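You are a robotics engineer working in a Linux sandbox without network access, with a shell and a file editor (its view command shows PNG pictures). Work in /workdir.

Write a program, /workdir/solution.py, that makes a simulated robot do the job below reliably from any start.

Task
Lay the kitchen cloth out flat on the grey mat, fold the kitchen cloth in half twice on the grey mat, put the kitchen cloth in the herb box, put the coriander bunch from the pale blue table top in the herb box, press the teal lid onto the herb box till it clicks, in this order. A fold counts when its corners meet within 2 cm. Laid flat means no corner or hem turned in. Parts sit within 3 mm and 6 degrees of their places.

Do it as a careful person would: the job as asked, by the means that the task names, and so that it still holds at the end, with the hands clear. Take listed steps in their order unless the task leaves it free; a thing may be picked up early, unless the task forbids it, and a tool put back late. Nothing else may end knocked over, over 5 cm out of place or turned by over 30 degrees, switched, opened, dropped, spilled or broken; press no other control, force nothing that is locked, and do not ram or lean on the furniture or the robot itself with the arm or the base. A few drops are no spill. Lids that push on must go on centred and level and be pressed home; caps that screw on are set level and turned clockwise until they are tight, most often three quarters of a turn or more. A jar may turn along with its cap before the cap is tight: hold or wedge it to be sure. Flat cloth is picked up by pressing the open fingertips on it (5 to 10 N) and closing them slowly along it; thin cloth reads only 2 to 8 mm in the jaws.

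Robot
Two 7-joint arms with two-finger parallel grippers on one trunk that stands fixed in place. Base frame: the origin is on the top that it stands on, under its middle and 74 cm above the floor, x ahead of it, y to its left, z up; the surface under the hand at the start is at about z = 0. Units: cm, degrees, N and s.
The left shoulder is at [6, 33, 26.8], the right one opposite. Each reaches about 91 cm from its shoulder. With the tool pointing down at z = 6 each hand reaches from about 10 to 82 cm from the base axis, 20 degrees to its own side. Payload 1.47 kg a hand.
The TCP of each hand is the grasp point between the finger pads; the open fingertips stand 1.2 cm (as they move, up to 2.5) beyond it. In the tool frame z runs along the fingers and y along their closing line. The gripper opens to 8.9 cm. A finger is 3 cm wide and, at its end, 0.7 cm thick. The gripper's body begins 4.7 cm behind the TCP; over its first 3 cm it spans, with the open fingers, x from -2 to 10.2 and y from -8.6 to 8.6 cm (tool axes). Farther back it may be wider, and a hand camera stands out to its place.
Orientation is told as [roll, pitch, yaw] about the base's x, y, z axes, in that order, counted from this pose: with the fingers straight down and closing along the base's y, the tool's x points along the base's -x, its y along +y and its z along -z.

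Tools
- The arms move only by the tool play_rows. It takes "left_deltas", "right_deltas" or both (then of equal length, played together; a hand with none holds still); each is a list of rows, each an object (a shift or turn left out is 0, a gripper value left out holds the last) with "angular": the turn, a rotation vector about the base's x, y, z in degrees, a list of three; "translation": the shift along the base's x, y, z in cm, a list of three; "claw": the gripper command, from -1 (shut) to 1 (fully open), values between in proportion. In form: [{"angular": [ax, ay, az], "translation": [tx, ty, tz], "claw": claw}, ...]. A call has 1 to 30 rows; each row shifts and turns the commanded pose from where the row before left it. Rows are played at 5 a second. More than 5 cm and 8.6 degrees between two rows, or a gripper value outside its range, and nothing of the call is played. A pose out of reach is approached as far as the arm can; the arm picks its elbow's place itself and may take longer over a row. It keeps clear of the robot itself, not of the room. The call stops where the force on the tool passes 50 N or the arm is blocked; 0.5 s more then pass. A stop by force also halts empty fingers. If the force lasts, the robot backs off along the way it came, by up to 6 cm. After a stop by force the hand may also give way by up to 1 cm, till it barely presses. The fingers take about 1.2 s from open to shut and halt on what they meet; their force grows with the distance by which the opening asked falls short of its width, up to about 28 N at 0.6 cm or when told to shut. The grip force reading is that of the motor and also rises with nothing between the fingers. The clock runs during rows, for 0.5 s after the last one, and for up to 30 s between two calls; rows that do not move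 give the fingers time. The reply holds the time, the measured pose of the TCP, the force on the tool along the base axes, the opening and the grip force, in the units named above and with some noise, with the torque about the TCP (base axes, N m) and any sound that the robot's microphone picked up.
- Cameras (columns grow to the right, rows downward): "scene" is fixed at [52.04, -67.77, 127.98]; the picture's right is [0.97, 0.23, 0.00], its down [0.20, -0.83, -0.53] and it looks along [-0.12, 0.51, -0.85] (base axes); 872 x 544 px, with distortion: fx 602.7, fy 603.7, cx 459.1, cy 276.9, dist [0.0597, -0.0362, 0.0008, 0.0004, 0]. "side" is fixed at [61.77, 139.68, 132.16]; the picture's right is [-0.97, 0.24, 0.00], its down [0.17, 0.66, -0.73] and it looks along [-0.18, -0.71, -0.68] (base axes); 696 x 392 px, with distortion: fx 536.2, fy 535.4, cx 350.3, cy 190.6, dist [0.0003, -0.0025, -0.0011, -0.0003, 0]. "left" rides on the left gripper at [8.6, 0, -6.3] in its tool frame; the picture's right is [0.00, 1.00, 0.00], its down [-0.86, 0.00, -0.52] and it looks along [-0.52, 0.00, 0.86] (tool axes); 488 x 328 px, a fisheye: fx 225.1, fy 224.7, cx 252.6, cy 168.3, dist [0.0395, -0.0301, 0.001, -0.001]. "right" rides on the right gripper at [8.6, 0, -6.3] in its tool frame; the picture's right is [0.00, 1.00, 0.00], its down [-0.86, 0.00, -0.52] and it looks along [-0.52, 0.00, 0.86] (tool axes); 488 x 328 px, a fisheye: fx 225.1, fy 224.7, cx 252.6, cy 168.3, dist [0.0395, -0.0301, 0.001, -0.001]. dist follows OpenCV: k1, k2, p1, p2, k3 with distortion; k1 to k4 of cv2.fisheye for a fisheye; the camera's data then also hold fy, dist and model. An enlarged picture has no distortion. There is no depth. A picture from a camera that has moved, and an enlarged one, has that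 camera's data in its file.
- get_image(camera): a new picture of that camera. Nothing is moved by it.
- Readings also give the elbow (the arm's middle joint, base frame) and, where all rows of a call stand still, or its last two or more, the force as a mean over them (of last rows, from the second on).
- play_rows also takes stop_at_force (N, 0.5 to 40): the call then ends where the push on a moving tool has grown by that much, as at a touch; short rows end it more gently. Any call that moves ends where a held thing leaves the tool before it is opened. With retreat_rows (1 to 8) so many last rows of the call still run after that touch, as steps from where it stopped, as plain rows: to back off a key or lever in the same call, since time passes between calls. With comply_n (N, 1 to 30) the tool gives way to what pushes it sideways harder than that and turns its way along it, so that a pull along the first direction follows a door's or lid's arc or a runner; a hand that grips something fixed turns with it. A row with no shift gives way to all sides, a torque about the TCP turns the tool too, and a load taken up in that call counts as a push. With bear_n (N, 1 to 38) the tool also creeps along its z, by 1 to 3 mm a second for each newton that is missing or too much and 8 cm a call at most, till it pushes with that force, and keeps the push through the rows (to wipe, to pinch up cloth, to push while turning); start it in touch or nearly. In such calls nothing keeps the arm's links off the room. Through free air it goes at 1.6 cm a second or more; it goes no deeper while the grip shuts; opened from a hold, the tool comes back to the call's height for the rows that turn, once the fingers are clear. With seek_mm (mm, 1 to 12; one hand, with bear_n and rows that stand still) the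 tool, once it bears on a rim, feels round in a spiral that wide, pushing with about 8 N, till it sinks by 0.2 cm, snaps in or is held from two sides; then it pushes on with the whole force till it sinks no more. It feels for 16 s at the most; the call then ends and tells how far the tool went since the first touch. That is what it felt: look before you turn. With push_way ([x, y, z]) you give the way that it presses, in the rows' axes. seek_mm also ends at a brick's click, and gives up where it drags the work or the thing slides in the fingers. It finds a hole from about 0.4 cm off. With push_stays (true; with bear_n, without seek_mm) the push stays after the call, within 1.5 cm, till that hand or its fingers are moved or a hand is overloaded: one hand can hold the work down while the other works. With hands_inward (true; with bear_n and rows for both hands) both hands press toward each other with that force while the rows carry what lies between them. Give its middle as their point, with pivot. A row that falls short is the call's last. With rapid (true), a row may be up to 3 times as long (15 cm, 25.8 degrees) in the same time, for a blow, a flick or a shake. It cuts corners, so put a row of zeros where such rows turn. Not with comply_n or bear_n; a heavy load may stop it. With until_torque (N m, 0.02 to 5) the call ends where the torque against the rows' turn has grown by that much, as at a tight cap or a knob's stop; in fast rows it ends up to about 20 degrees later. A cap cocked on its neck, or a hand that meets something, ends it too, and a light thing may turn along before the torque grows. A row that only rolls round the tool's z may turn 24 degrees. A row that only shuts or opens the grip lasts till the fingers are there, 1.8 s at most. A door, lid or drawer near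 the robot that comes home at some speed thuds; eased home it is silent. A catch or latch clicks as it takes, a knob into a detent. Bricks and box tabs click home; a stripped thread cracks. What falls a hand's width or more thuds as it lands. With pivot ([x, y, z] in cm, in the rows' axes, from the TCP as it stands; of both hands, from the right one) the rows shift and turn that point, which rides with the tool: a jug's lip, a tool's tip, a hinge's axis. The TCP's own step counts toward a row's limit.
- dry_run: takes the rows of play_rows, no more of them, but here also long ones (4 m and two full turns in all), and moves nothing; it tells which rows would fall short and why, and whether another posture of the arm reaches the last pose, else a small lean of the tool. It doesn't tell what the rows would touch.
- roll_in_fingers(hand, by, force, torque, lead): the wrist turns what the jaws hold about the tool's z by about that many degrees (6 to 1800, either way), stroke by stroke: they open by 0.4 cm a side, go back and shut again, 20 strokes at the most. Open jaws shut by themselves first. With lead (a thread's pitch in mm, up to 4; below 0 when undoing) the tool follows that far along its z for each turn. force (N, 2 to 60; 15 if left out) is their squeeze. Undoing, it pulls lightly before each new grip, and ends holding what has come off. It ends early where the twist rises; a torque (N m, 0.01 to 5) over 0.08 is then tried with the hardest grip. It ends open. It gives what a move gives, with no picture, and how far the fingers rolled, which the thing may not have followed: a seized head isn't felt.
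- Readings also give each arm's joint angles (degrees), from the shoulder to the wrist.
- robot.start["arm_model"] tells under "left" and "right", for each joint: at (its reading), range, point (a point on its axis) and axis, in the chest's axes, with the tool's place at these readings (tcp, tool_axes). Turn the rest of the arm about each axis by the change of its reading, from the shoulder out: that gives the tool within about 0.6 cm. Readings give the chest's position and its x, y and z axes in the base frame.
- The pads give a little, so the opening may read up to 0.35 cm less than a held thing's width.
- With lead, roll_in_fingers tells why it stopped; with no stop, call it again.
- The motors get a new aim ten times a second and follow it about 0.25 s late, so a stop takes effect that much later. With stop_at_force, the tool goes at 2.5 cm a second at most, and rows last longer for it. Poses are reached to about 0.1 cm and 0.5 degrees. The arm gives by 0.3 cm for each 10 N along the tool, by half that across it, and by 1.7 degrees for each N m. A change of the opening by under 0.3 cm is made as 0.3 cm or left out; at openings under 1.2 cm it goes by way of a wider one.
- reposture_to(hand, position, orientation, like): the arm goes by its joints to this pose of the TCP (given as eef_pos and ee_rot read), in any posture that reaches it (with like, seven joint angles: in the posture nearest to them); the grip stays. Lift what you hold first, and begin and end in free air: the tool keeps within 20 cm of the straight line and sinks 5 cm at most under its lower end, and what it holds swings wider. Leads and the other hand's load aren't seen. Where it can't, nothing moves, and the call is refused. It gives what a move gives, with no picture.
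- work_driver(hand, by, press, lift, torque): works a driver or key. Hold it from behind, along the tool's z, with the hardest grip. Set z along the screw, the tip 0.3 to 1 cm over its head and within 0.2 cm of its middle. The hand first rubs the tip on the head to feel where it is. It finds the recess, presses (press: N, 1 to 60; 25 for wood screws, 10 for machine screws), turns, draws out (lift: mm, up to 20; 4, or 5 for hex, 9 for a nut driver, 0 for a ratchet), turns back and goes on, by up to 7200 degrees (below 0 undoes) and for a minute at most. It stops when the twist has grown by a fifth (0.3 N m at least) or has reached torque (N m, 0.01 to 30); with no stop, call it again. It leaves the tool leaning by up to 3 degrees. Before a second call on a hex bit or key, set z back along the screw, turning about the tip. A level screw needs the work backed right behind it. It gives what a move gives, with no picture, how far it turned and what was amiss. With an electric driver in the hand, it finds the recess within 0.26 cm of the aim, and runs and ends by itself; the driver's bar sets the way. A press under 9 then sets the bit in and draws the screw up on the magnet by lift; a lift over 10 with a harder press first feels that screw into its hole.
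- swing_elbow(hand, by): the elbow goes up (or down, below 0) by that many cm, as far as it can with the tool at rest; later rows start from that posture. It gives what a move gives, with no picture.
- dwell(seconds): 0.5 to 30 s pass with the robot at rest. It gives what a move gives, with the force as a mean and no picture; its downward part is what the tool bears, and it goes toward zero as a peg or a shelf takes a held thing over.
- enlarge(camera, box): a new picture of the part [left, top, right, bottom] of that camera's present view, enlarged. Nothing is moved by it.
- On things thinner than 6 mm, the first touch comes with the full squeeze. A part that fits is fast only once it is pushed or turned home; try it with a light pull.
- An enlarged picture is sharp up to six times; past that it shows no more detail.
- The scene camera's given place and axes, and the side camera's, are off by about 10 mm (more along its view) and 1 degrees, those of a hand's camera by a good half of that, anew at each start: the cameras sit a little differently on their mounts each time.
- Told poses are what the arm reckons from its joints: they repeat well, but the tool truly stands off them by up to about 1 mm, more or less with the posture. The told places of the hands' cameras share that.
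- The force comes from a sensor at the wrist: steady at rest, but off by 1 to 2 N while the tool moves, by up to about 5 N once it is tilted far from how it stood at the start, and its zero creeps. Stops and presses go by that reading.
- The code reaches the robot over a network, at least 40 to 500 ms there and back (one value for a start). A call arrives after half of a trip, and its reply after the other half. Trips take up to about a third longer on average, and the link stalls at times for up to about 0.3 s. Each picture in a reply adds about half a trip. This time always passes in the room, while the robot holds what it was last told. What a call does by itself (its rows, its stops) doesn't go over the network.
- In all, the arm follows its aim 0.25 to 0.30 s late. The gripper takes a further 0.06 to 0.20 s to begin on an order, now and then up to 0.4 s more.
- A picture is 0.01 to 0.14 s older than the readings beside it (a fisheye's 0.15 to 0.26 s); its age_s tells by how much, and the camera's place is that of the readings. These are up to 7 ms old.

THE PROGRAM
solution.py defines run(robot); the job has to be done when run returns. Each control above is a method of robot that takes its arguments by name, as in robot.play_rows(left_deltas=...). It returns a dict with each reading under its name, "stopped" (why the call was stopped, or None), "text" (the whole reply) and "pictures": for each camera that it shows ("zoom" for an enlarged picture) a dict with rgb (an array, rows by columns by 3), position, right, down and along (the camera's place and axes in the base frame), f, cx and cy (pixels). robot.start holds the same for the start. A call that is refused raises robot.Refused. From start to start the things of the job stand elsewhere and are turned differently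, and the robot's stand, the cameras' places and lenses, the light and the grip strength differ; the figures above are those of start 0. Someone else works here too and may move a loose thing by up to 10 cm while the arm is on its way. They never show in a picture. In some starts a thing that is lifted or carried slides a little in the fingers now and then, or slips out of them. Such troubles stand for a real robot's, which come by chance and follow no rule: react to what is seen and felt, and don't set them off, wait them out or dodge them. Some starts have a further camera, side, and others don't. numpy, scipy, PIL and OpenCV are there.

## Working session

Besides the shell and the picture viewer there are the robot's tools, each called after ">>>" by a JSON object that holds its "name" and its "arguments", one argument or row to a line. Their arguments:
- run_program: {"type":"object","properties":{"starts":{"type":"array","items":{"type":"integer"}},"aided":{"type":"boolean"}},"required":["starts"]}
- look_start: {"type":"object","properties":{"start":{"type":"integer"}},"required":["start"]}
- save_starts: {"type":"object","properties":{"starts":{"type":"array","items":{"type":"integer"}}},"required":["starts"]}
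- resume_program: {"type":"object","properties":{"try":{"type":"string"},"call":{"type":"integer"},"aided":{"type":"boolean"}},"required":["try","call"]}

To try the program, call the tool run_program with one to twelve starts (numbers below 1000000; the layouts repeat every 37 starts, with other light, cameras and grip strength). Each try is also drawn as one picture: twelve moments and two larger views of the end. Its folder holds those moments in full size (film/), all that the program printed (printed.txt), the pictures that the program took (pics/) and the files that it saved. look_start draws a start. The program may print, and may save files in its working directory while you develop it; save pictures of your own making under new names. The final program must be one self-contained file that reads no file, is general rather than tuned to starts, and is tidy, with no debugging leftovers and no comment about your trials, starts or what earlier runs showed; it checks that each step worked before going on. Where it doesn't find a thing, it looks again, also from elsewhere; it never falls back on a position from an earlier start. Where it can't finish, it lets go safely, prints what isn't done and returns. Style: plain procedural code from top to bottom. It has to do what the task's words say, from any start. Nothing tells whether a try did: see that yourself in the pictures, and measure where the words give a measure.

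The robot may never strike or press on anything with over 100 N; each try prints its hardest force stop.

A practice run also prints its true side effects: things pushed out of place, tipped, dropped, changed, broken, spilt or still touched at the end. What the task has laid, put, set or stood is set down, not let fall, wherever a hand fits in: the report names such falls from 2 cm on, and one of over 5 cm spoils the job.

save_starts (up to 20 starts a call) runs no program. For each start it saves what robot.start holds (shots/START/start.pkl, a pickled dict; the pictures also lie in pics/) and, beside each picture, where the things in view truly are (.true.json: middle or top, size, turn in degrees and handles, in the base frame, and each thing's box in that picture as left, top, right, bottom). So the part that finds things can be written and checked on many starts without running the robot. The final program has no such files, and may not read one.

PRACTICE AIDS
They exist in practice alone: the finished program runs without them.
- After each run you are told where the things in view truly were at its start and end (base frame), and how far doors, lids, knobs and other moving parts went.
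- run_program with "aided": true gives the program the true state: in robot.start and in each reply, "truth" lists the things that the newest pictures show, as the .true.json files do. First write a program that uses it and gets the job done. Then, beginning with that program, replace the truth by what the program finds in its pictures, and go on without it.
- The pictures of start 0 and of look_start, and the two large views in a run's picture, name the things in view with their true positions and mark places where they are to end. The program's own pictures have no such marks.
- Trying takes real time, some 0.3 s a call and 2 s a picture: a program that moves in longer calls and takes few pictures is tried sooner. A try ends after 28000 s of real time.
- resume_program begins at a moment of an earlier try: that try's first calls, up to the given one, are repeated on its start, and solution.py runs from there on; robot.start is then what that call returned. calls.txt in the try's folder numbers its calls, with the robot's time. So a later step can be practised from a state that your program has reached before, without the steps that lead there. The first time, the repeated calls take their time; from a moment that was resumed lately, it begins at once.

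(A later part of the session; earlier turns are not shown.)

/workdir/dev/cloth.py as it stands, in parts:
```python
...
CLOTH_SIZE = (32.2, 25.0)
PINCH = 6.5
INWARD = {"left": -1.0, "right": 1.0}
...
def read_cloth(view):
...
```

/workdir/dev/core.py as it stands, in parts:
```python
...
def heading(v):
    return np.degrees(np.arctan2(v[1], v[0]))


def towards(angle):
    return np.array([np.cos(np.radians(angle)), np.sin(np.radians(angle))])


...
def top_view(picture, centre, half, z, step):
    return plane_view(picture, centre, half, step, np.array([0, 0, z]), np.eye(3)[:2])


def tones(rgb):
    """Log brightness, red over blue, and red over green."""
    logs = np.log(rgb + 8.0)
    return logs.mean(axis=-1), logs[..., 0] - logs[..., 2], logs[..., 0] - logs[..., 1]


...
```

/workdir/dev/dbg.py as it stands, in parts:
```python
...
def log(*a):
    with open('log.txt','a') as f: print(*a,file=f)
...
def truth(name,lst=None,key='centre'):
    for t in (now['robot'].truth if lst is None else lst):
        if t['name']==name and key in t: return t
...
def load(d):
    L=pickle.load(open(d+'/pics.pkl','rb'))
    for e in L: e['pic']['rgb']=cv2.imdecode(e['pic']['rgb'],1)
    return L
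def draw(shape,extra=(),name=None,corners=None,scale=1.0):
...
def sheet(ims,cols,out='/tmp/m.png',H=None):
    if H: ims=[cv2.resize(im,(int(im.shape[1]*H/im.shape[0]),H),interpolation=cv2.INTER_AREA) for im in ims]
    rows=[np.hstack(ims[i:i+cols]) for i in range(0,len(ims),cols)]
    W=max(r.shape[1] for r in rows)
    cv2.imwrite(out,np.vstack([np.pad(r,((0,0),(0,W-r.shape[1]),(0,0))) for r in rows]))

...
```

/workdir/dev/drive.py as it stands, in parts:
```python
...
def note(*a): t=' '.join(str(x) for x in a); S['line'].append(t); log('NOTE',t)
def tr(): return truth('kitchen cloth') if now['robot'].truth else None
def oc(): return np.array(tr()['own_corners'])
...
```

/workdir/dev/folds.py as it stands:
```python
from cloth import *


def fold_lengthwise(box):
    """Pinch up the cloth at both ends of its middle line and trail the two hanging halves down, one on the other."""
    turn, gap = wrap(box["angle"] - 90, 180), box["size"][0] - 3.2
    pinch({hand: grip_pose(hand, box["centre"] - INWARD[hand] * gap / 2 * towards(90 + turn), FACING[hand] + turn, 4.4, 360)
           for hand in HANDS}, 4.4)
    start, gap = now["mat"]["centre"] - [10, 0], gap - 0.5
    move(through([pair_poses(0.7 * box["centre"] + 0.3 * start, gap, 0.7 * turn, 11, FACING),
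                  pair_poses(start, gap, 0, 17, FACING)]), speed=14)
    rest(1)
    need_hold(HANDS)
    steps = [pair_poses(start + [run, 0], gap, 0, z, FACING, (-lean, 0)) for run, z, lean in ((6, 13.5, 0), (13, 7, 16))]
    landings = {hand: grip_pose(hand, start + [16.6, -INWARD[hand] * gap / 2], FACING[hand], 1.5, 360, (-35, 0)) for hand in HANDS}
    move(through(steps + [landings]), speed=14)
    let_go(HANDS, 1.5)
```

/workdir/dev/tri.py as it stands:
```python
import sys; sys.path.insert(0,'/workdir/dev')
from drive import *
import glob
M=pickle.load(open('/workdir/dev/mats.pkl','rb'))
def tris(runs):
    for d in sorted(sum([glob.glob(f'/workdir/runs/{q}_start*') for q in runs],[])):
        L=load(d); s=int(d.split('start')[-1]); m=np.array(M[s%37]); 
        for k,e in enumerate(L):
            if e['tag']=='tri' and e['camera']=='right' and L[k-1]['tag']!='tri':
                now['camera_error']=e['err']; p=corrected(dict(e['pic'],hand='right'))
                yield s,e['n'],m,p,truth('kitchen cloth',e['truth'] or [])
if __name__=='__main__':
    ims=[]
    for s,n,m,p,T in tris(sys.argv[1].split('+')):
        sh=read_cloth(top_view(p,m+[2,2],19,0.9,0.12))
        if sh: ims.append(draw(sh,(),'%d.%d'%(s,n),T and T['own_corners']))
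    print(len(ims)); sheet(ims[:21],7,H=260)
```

View /tmp/m.png

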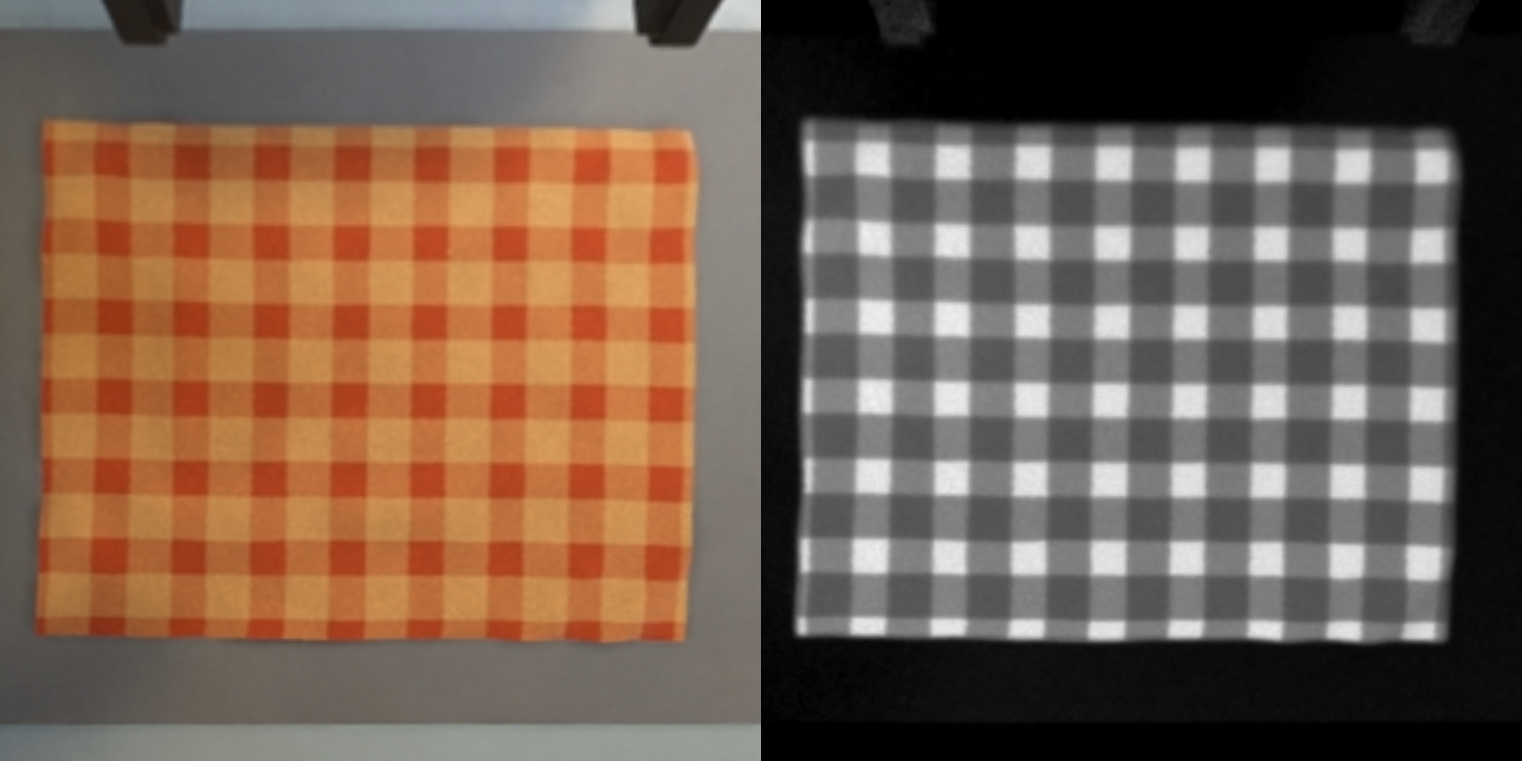

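```bash
cd /workdir; sed -n 228,292p runs/095_start0/log.txt | grep -v "cloth \[\|^==" | cut -c1-140; python3 - <<'E'
import sys; sys.path.insert(0,'/workdir/dev')
from drive import *
L=load('runs/095_start0')
sheet([np.ascontiguousarray(e['pic']['rgb'][:,:,::-1]) for e in L if e['n'] in (80,86,97)],3,H=300)
E
```

```text
77 play_rows w480 t185.9 
     l n9 [41.4, -3.6, 41.3] [0, 0, 143] F[-0.1, -0.6, 0.1] w0.29 q[-86, -17, 118, 74, 15, 98, -1] e54.09
78 play_rows w493 t191.5 
     l n24 [28.0, 7.9, 56.9] [0, 40, 90] F[-0.2, -0.8, -0.4] w0.29 q[-76, 53, 150, 106, -15, 82, -17] e47.91
     r n24 [40.2, -11.2, 29.7] [-14, 88, -89] F[-0.1, -0.2, 0.1] w8.83 q[9, 3, -14, 134, 74, 102, -138] e55.8
79 dwell w502 t196.7 seconds=4.5
80 get_image w505 right hangr
81 play_rows w510 t199.0 
     l n6 [35.0, 8.1, 57.0] [0, 40, 90] F[-0.3, -0.7, -0.1] w0.29 q[-72, 50, 140, 97, -16, 84, -25] e48.9
82 dwell w515 t201.7 seconds=2.0
83 get_image w517 right hangr
84 play_rows w521 t203.8 
     l n5 [42.0, 8.1, 57.0] [0, 40, 90] F[-0.3, -0.8, 0.0] w0.29 q[-63, 45, 128, 86, -17, 86, -32] e49.8
85 dwell w527 t206.5 seconds=2.0
86 get_image w529 right hangr
NOTE tip2 e1.4 dz0.0
[35.2, 9.7, 19.1] [0.2, 0.0, 1.0] [[34.8, 6.0, 58.4], [30.799999999999997, 12.1, 34.9], [35.2, 10.3, 17.9], [39.3, 0.0, 27.0]]
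87 play_rows w537 t210.0 
     l n8 [36.9, 8.1, 57.0] [0, 40, 90] F[0.0, -0.7, -0.1] w0.29 q[-70, 49, 137, 95, -16, 84, -26] e49.11
     r n8 [40.9, -3.8, 21.4] [3, 88, -72] F[0.1, 0.3, 0.2] w8.83 q[14, 16, -8, 132, 83, 94, -149] e53.6
88 dwell w542 t212.2 seconds=1.5
89 play_rows w547 t214.4 
     r n7 [37.6, 8.8, 20.8] [3, 88, -72] F[0.0, 0.3, 0.3] w8.83 q[25, 17, 2, 131, 98, 82, -149] e53.19
90 play_rows w552 t216.7 
     r n1 [37.6, 8.8, 20.9] [3, 88, -72] F[-0.1, 0.2, 0.3] w0.21 q[24, 17, 2, 131, 98, 82, -149] e53.29
NOTE r L38 w0.21
91 play_rows w562 t219.5 
     l n10 [35.0, 24.5, 35.9] [0, 40, 90] F[-0.3, -1.0, 0.1] w0.29 q[-97, 87, 132, 135, -29, 84, -37] e31.99
     r n10 [35.0, -8.5, 36.0] [0, 40, -90] F[0.1, 0.6, 0.2] w0.21 q[13, -35, 5, 136, 44, 70, -85] e53.89
92 play_rows w569 t221.6 
     l n1 [34.9, 24.6, 36.0] [0, 40, 90] F[-0.2, -0.5, 0.1] w8.87 q[-97, 87, 133, 135, -29, 84, -37] e31.99
93 play_rows w575 t222.7 
     l n2 [39.0, 30.6, 40.0] [0, 40, 90] F[-0.4, -0.5, 0.1] w8.87 q[-94, 82, 132, 119, -28, 94, -43] e34.09
     r n2 [35.0, -8.6, 44.0] [0, 40, -90] F[-0.3, -0.2, -0.5] w0.21 q[13, -33, 3, 123, 40, 80, -78] e54.3
94 play_rows w588 t225.8 
     l n8 [40.2, 27.2, 29.7] [7, 88, 82] F[-0.4, -0.4, 0.3] w8.87 q[-99, 105, 98, 129, -12, 78, -73] e20.09
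     r n8 [28.0, 8.1, 56.9] [0, 40, -90] F[-0.3, -0.1, -0.1] w0.21 q[17, -21, 23, 94, 38, 78, -48] e55.91
95 swing_elbow w594 t227.8 hand=left by=30
     l n0 [40.2, 27.3, 29.7] [6, 88, 81] F[-0.4, -0.3, 0.2] w8.87 q[-97, 35, 78, 126, 40, 95, -125] e50.2
96 dwell w607 t233.1 seconds=4.5
97 get_image w610 left hangl
98 play_rows w617 t235.9 
     r n5 [35.0, 8.0, 57.0] [0, 40, -90] F[-0.3, -0.2, 0.1] w0.21 q[15, -11, 22, 85, 35, 79, -51] e56.5
99 dwell w623 t238.6 seconds=2.0
```

View /tmp/m.png

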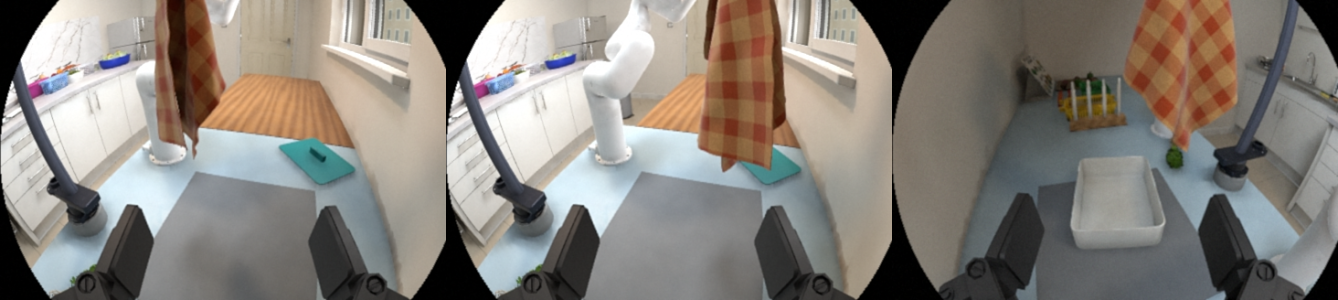

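```bash
cd /workdir; python3 - <<'E'
import pickle,glob,numpy as np
for d in sorted(glob.glob('runs/*/pics.pkl')):
    try: L=pickle.load(open(d,'rb'))
    except Exception as e: continue
    last={}; out=[]
    for e in L:
        for t in e.get('truth') or []:
            if t['name'] in('herb box','herb box lid','coriander bunch') and 'centre' in t:
                c=np.array(t['centre']); p=last.get(t['name'])
                if p is not None and np.linalg.norm(c-p[0])>1.5: out.append('%s %d-%d %s->%s y%d->%d'%(t['name'][-4:],p[1],e['n'],p[0].tolist(),c.tolist(),p[2],t['yaw']))
                last[t['name']]=(c,e['n'],t['yaw'])
    if out: print(d[5:-9],out[:2])
E
```

```text
095_start0 [' box 86-97 [46.2, -27.1, 3.5]->[34.5, 0.8, 3.8] y-82->-101', ' box 103-113 [34.5, 0.8, 3.8]->[44.7, -1.3, 3.8] y-101->-84']
095_start15 ['unch 59-73 [18.7, 14.0, 1.7]->[18.1, 12.5, 1.7] y65->68']
095_start9 ['unch 65-79 [25.2, -6.4, 1.7]->[24.0, -9.5, 1.7] y72->83']
```

```bash
cd /workdir; cat >> dev/cloth.py <<'E'


def check_runs_on(view, tip, size=12.0):
    """How well the check pattern at a tip carries on into the cloth, as it does where no other layer covers it."""
    red = ndimage.gaussian_filter(tones(view["rgb"])[2], 0.15 / view["step"])
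    ticks = np.arange(0.6, 0.6 + size, 0.25)
    blocks = round(size / CHECK)
    best = -1.0
    for first, second, scale in itertools.product(range(-12, 13, 3), range(-12, 13, 3), (0.95, 1.0, 1.05)):
        axes = np.array([towards(heading(tip["inward"]) + angle) for angle in (first - 45, second + 45)])
        points = tip["at"] + scale * np.stack(np.meshgrid(ticks, ticks, indexing="ij"), axis=-1) @ axes
        patch = ndimage.map_coordinates(red, np.moveaxis(points - view["xy"][0, 0], -1, 0) / view["step"], order=1)
        wave = np.exp(2j * np.pi * ticks / CHECK)
        waves = np.array([(patch * along).reshape(blocks, -1, blocks, len(ticks) // blocks).mean(axis=(1, 3))
                          for along in (wave[:, None], wave[None])])
        waves = waves / np.maximum(np.abs(waves), 0.06)
        best = max(best, np.real(waves * np.conj(waves[:, :1, :1])).min(axis=0).mean())
    return best
E
sed -i 's/^PINCH = 6.5/CHECK = 4.0\nPINCH = 6.5/' dev/cloth.py
cat > dev/tri2.py <<'E'
from tri import *
ims=[]
for s,n,m,p,T in tris(sys.argv[1].split('+')):
    v=top_view(p,m+[2,2],19,0.7,0.12); sh=read_cloth(v)
    if not sh: continue
    sh['tips']=[t for t in sh['tips'] if t['inward'][0]>.5 and abs(t['at'][1]-m[1]-3)<14 and t['angle']<135]
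    t0=time.time()
    for t in sh['tips']: t['clean']=check_runs_on(v,t)
    ims.append(draw(sh,(),'%d.%d'%(s,n),T and T['own_corners']))
print(time.time()-t0); sheet(ims[:24],6,H=300)
E
cd dev; python3 tri2.py 095
```

```text
0.45204758644104004
```

View /tmp/m.png

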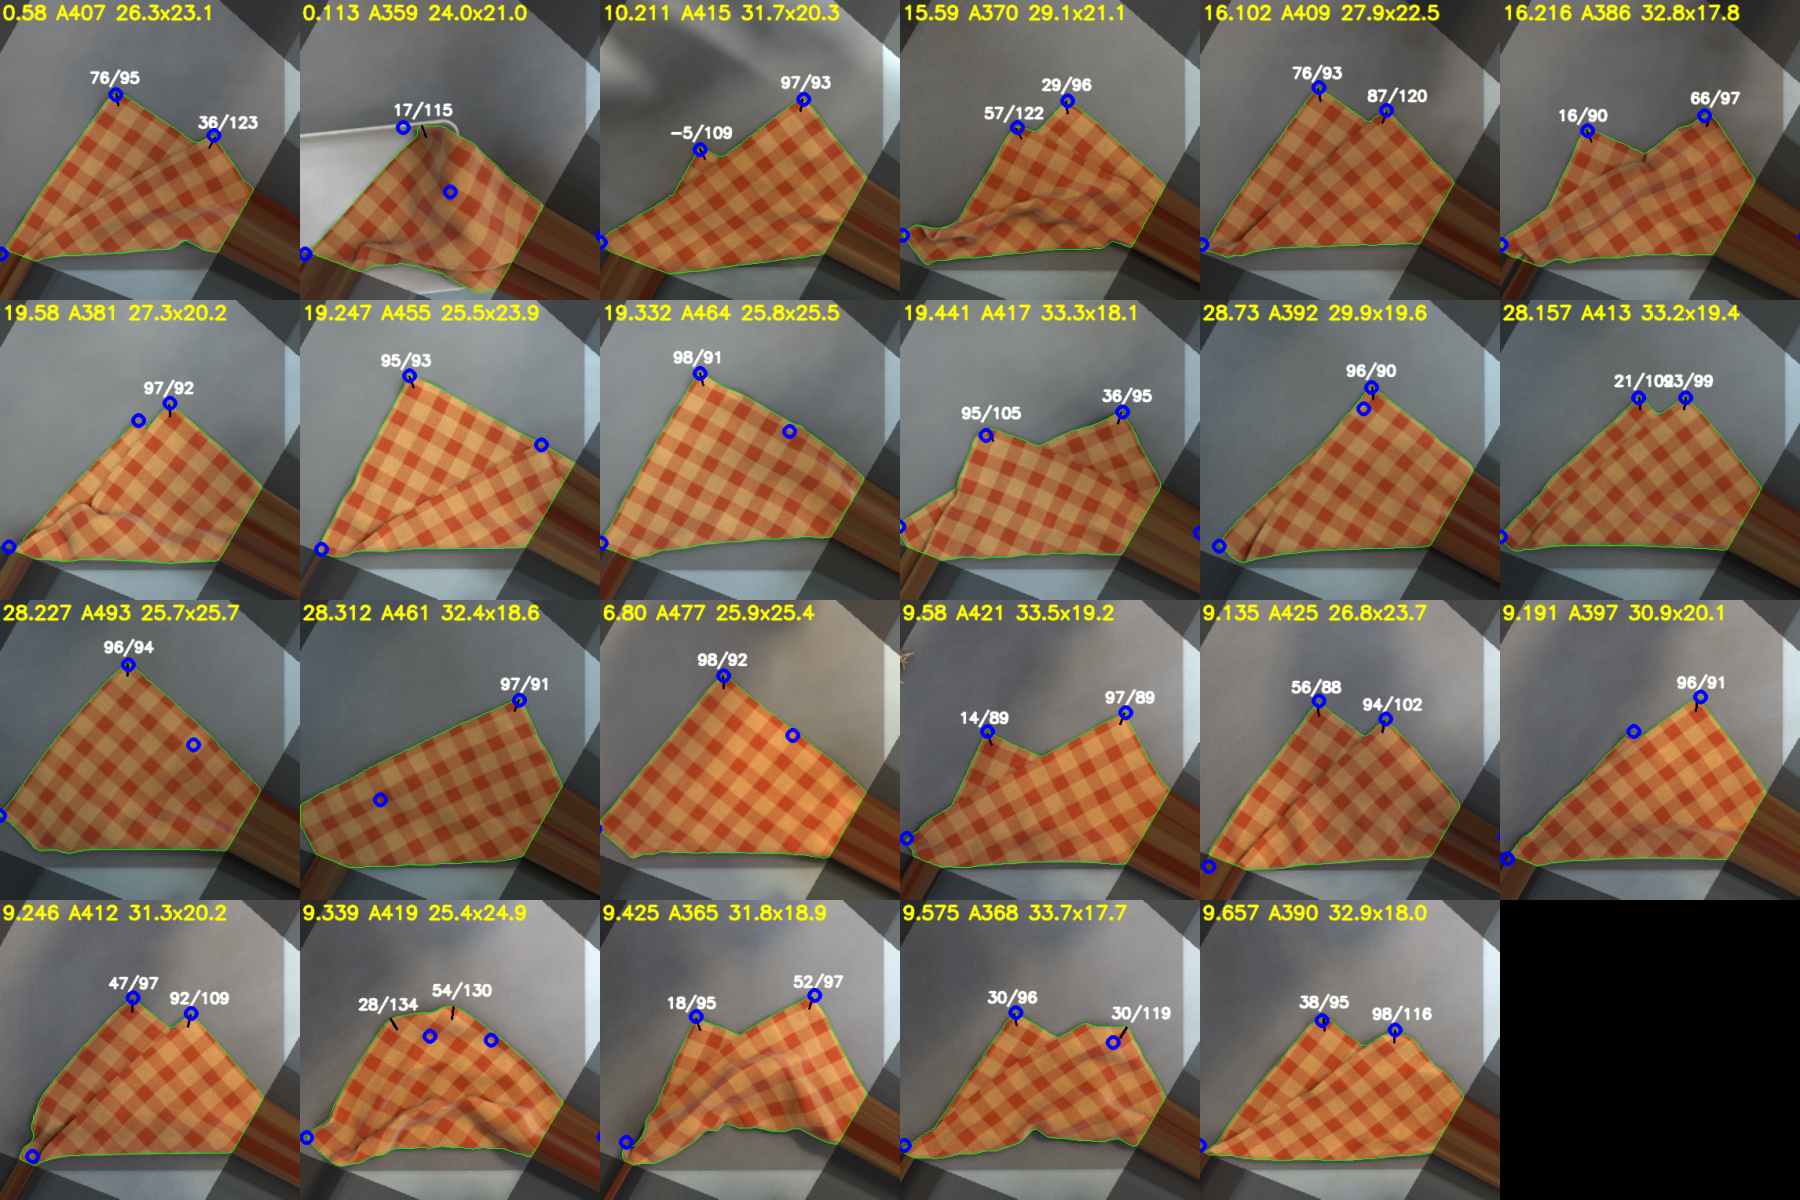

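```bash
cd /workdir; python3 - <<'E'
import sys,re; sys.path.insert(0,'/workdir/dev')
from drive import *
ims=[]
for s in (6,9,16):
    d=f'runs/095_start{s}'; lines=open(d+'/log.txt').read().split('\n'); L=load(d)
    for i,l in enumerate(lines):
        if 'TROUBLE(no tip' in l:
            n=int([x for x in lines[:i] if 'get_image' in x][-1].split()[0])
            es=[e for e in L if e['n']<=n][-3:]
            T=truth('kitchen cloth',es[-1]['truth']); print(s,n,T['own_corners'],T['centre'],[es[-1]['reading'][h+'_width'] for h in HANDS])
            for e in es:
                im=np.ascontiguousarray(e['pic']['rgb'][:,:,::-1]); cv2.putText(im,f"{s}.{e['n']}",(3,20),0,.7,(0,255,255),2); ims.append(im)
sheet(ims,6,H=205)
E
```

```text
6 32 [[42.6, 19.3, 27.7], [41.5, 15.3, 38.0], [43.4, 15.5, 51.1], [41.4, 25.2, 39.3]] [42.6, 19.9, 45.3] [0.36, 8.87]
9 291 [[45.9, 23.1, 30.7], [41.0, 18.9, 26.6], [39.8, 21.8, 42.9], [41.4, 20.5, 52.1]] [43.2, 20.2, 43.9] [8.88, 0.26]
9 376 [[41.0, 19.0, 53.6], [48.5, 18.8, 35.9], [45.7, 26.9, 17.8], [36.4, 23.4, 26.1]] [42.2, 21.4, 36.8] [8.88, 0.17]
16 146 [[41.9, 12.8, 54.2], [42.7, 11.8, 44.7], [37.2, 19.2, 24.4], [42.2, 15.7, 34.0]] [42.0, 16.8, 43.5] [8.88, 0.24]
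16 168 [[52.8, 8.0, 43.7], [42.5, 5.1, 52.1], [40.4, 7.1, 50.2], [41.7, 7.6, 56.3]] [43.9, 8.8, 54.7] [0.99, 8.88]
```

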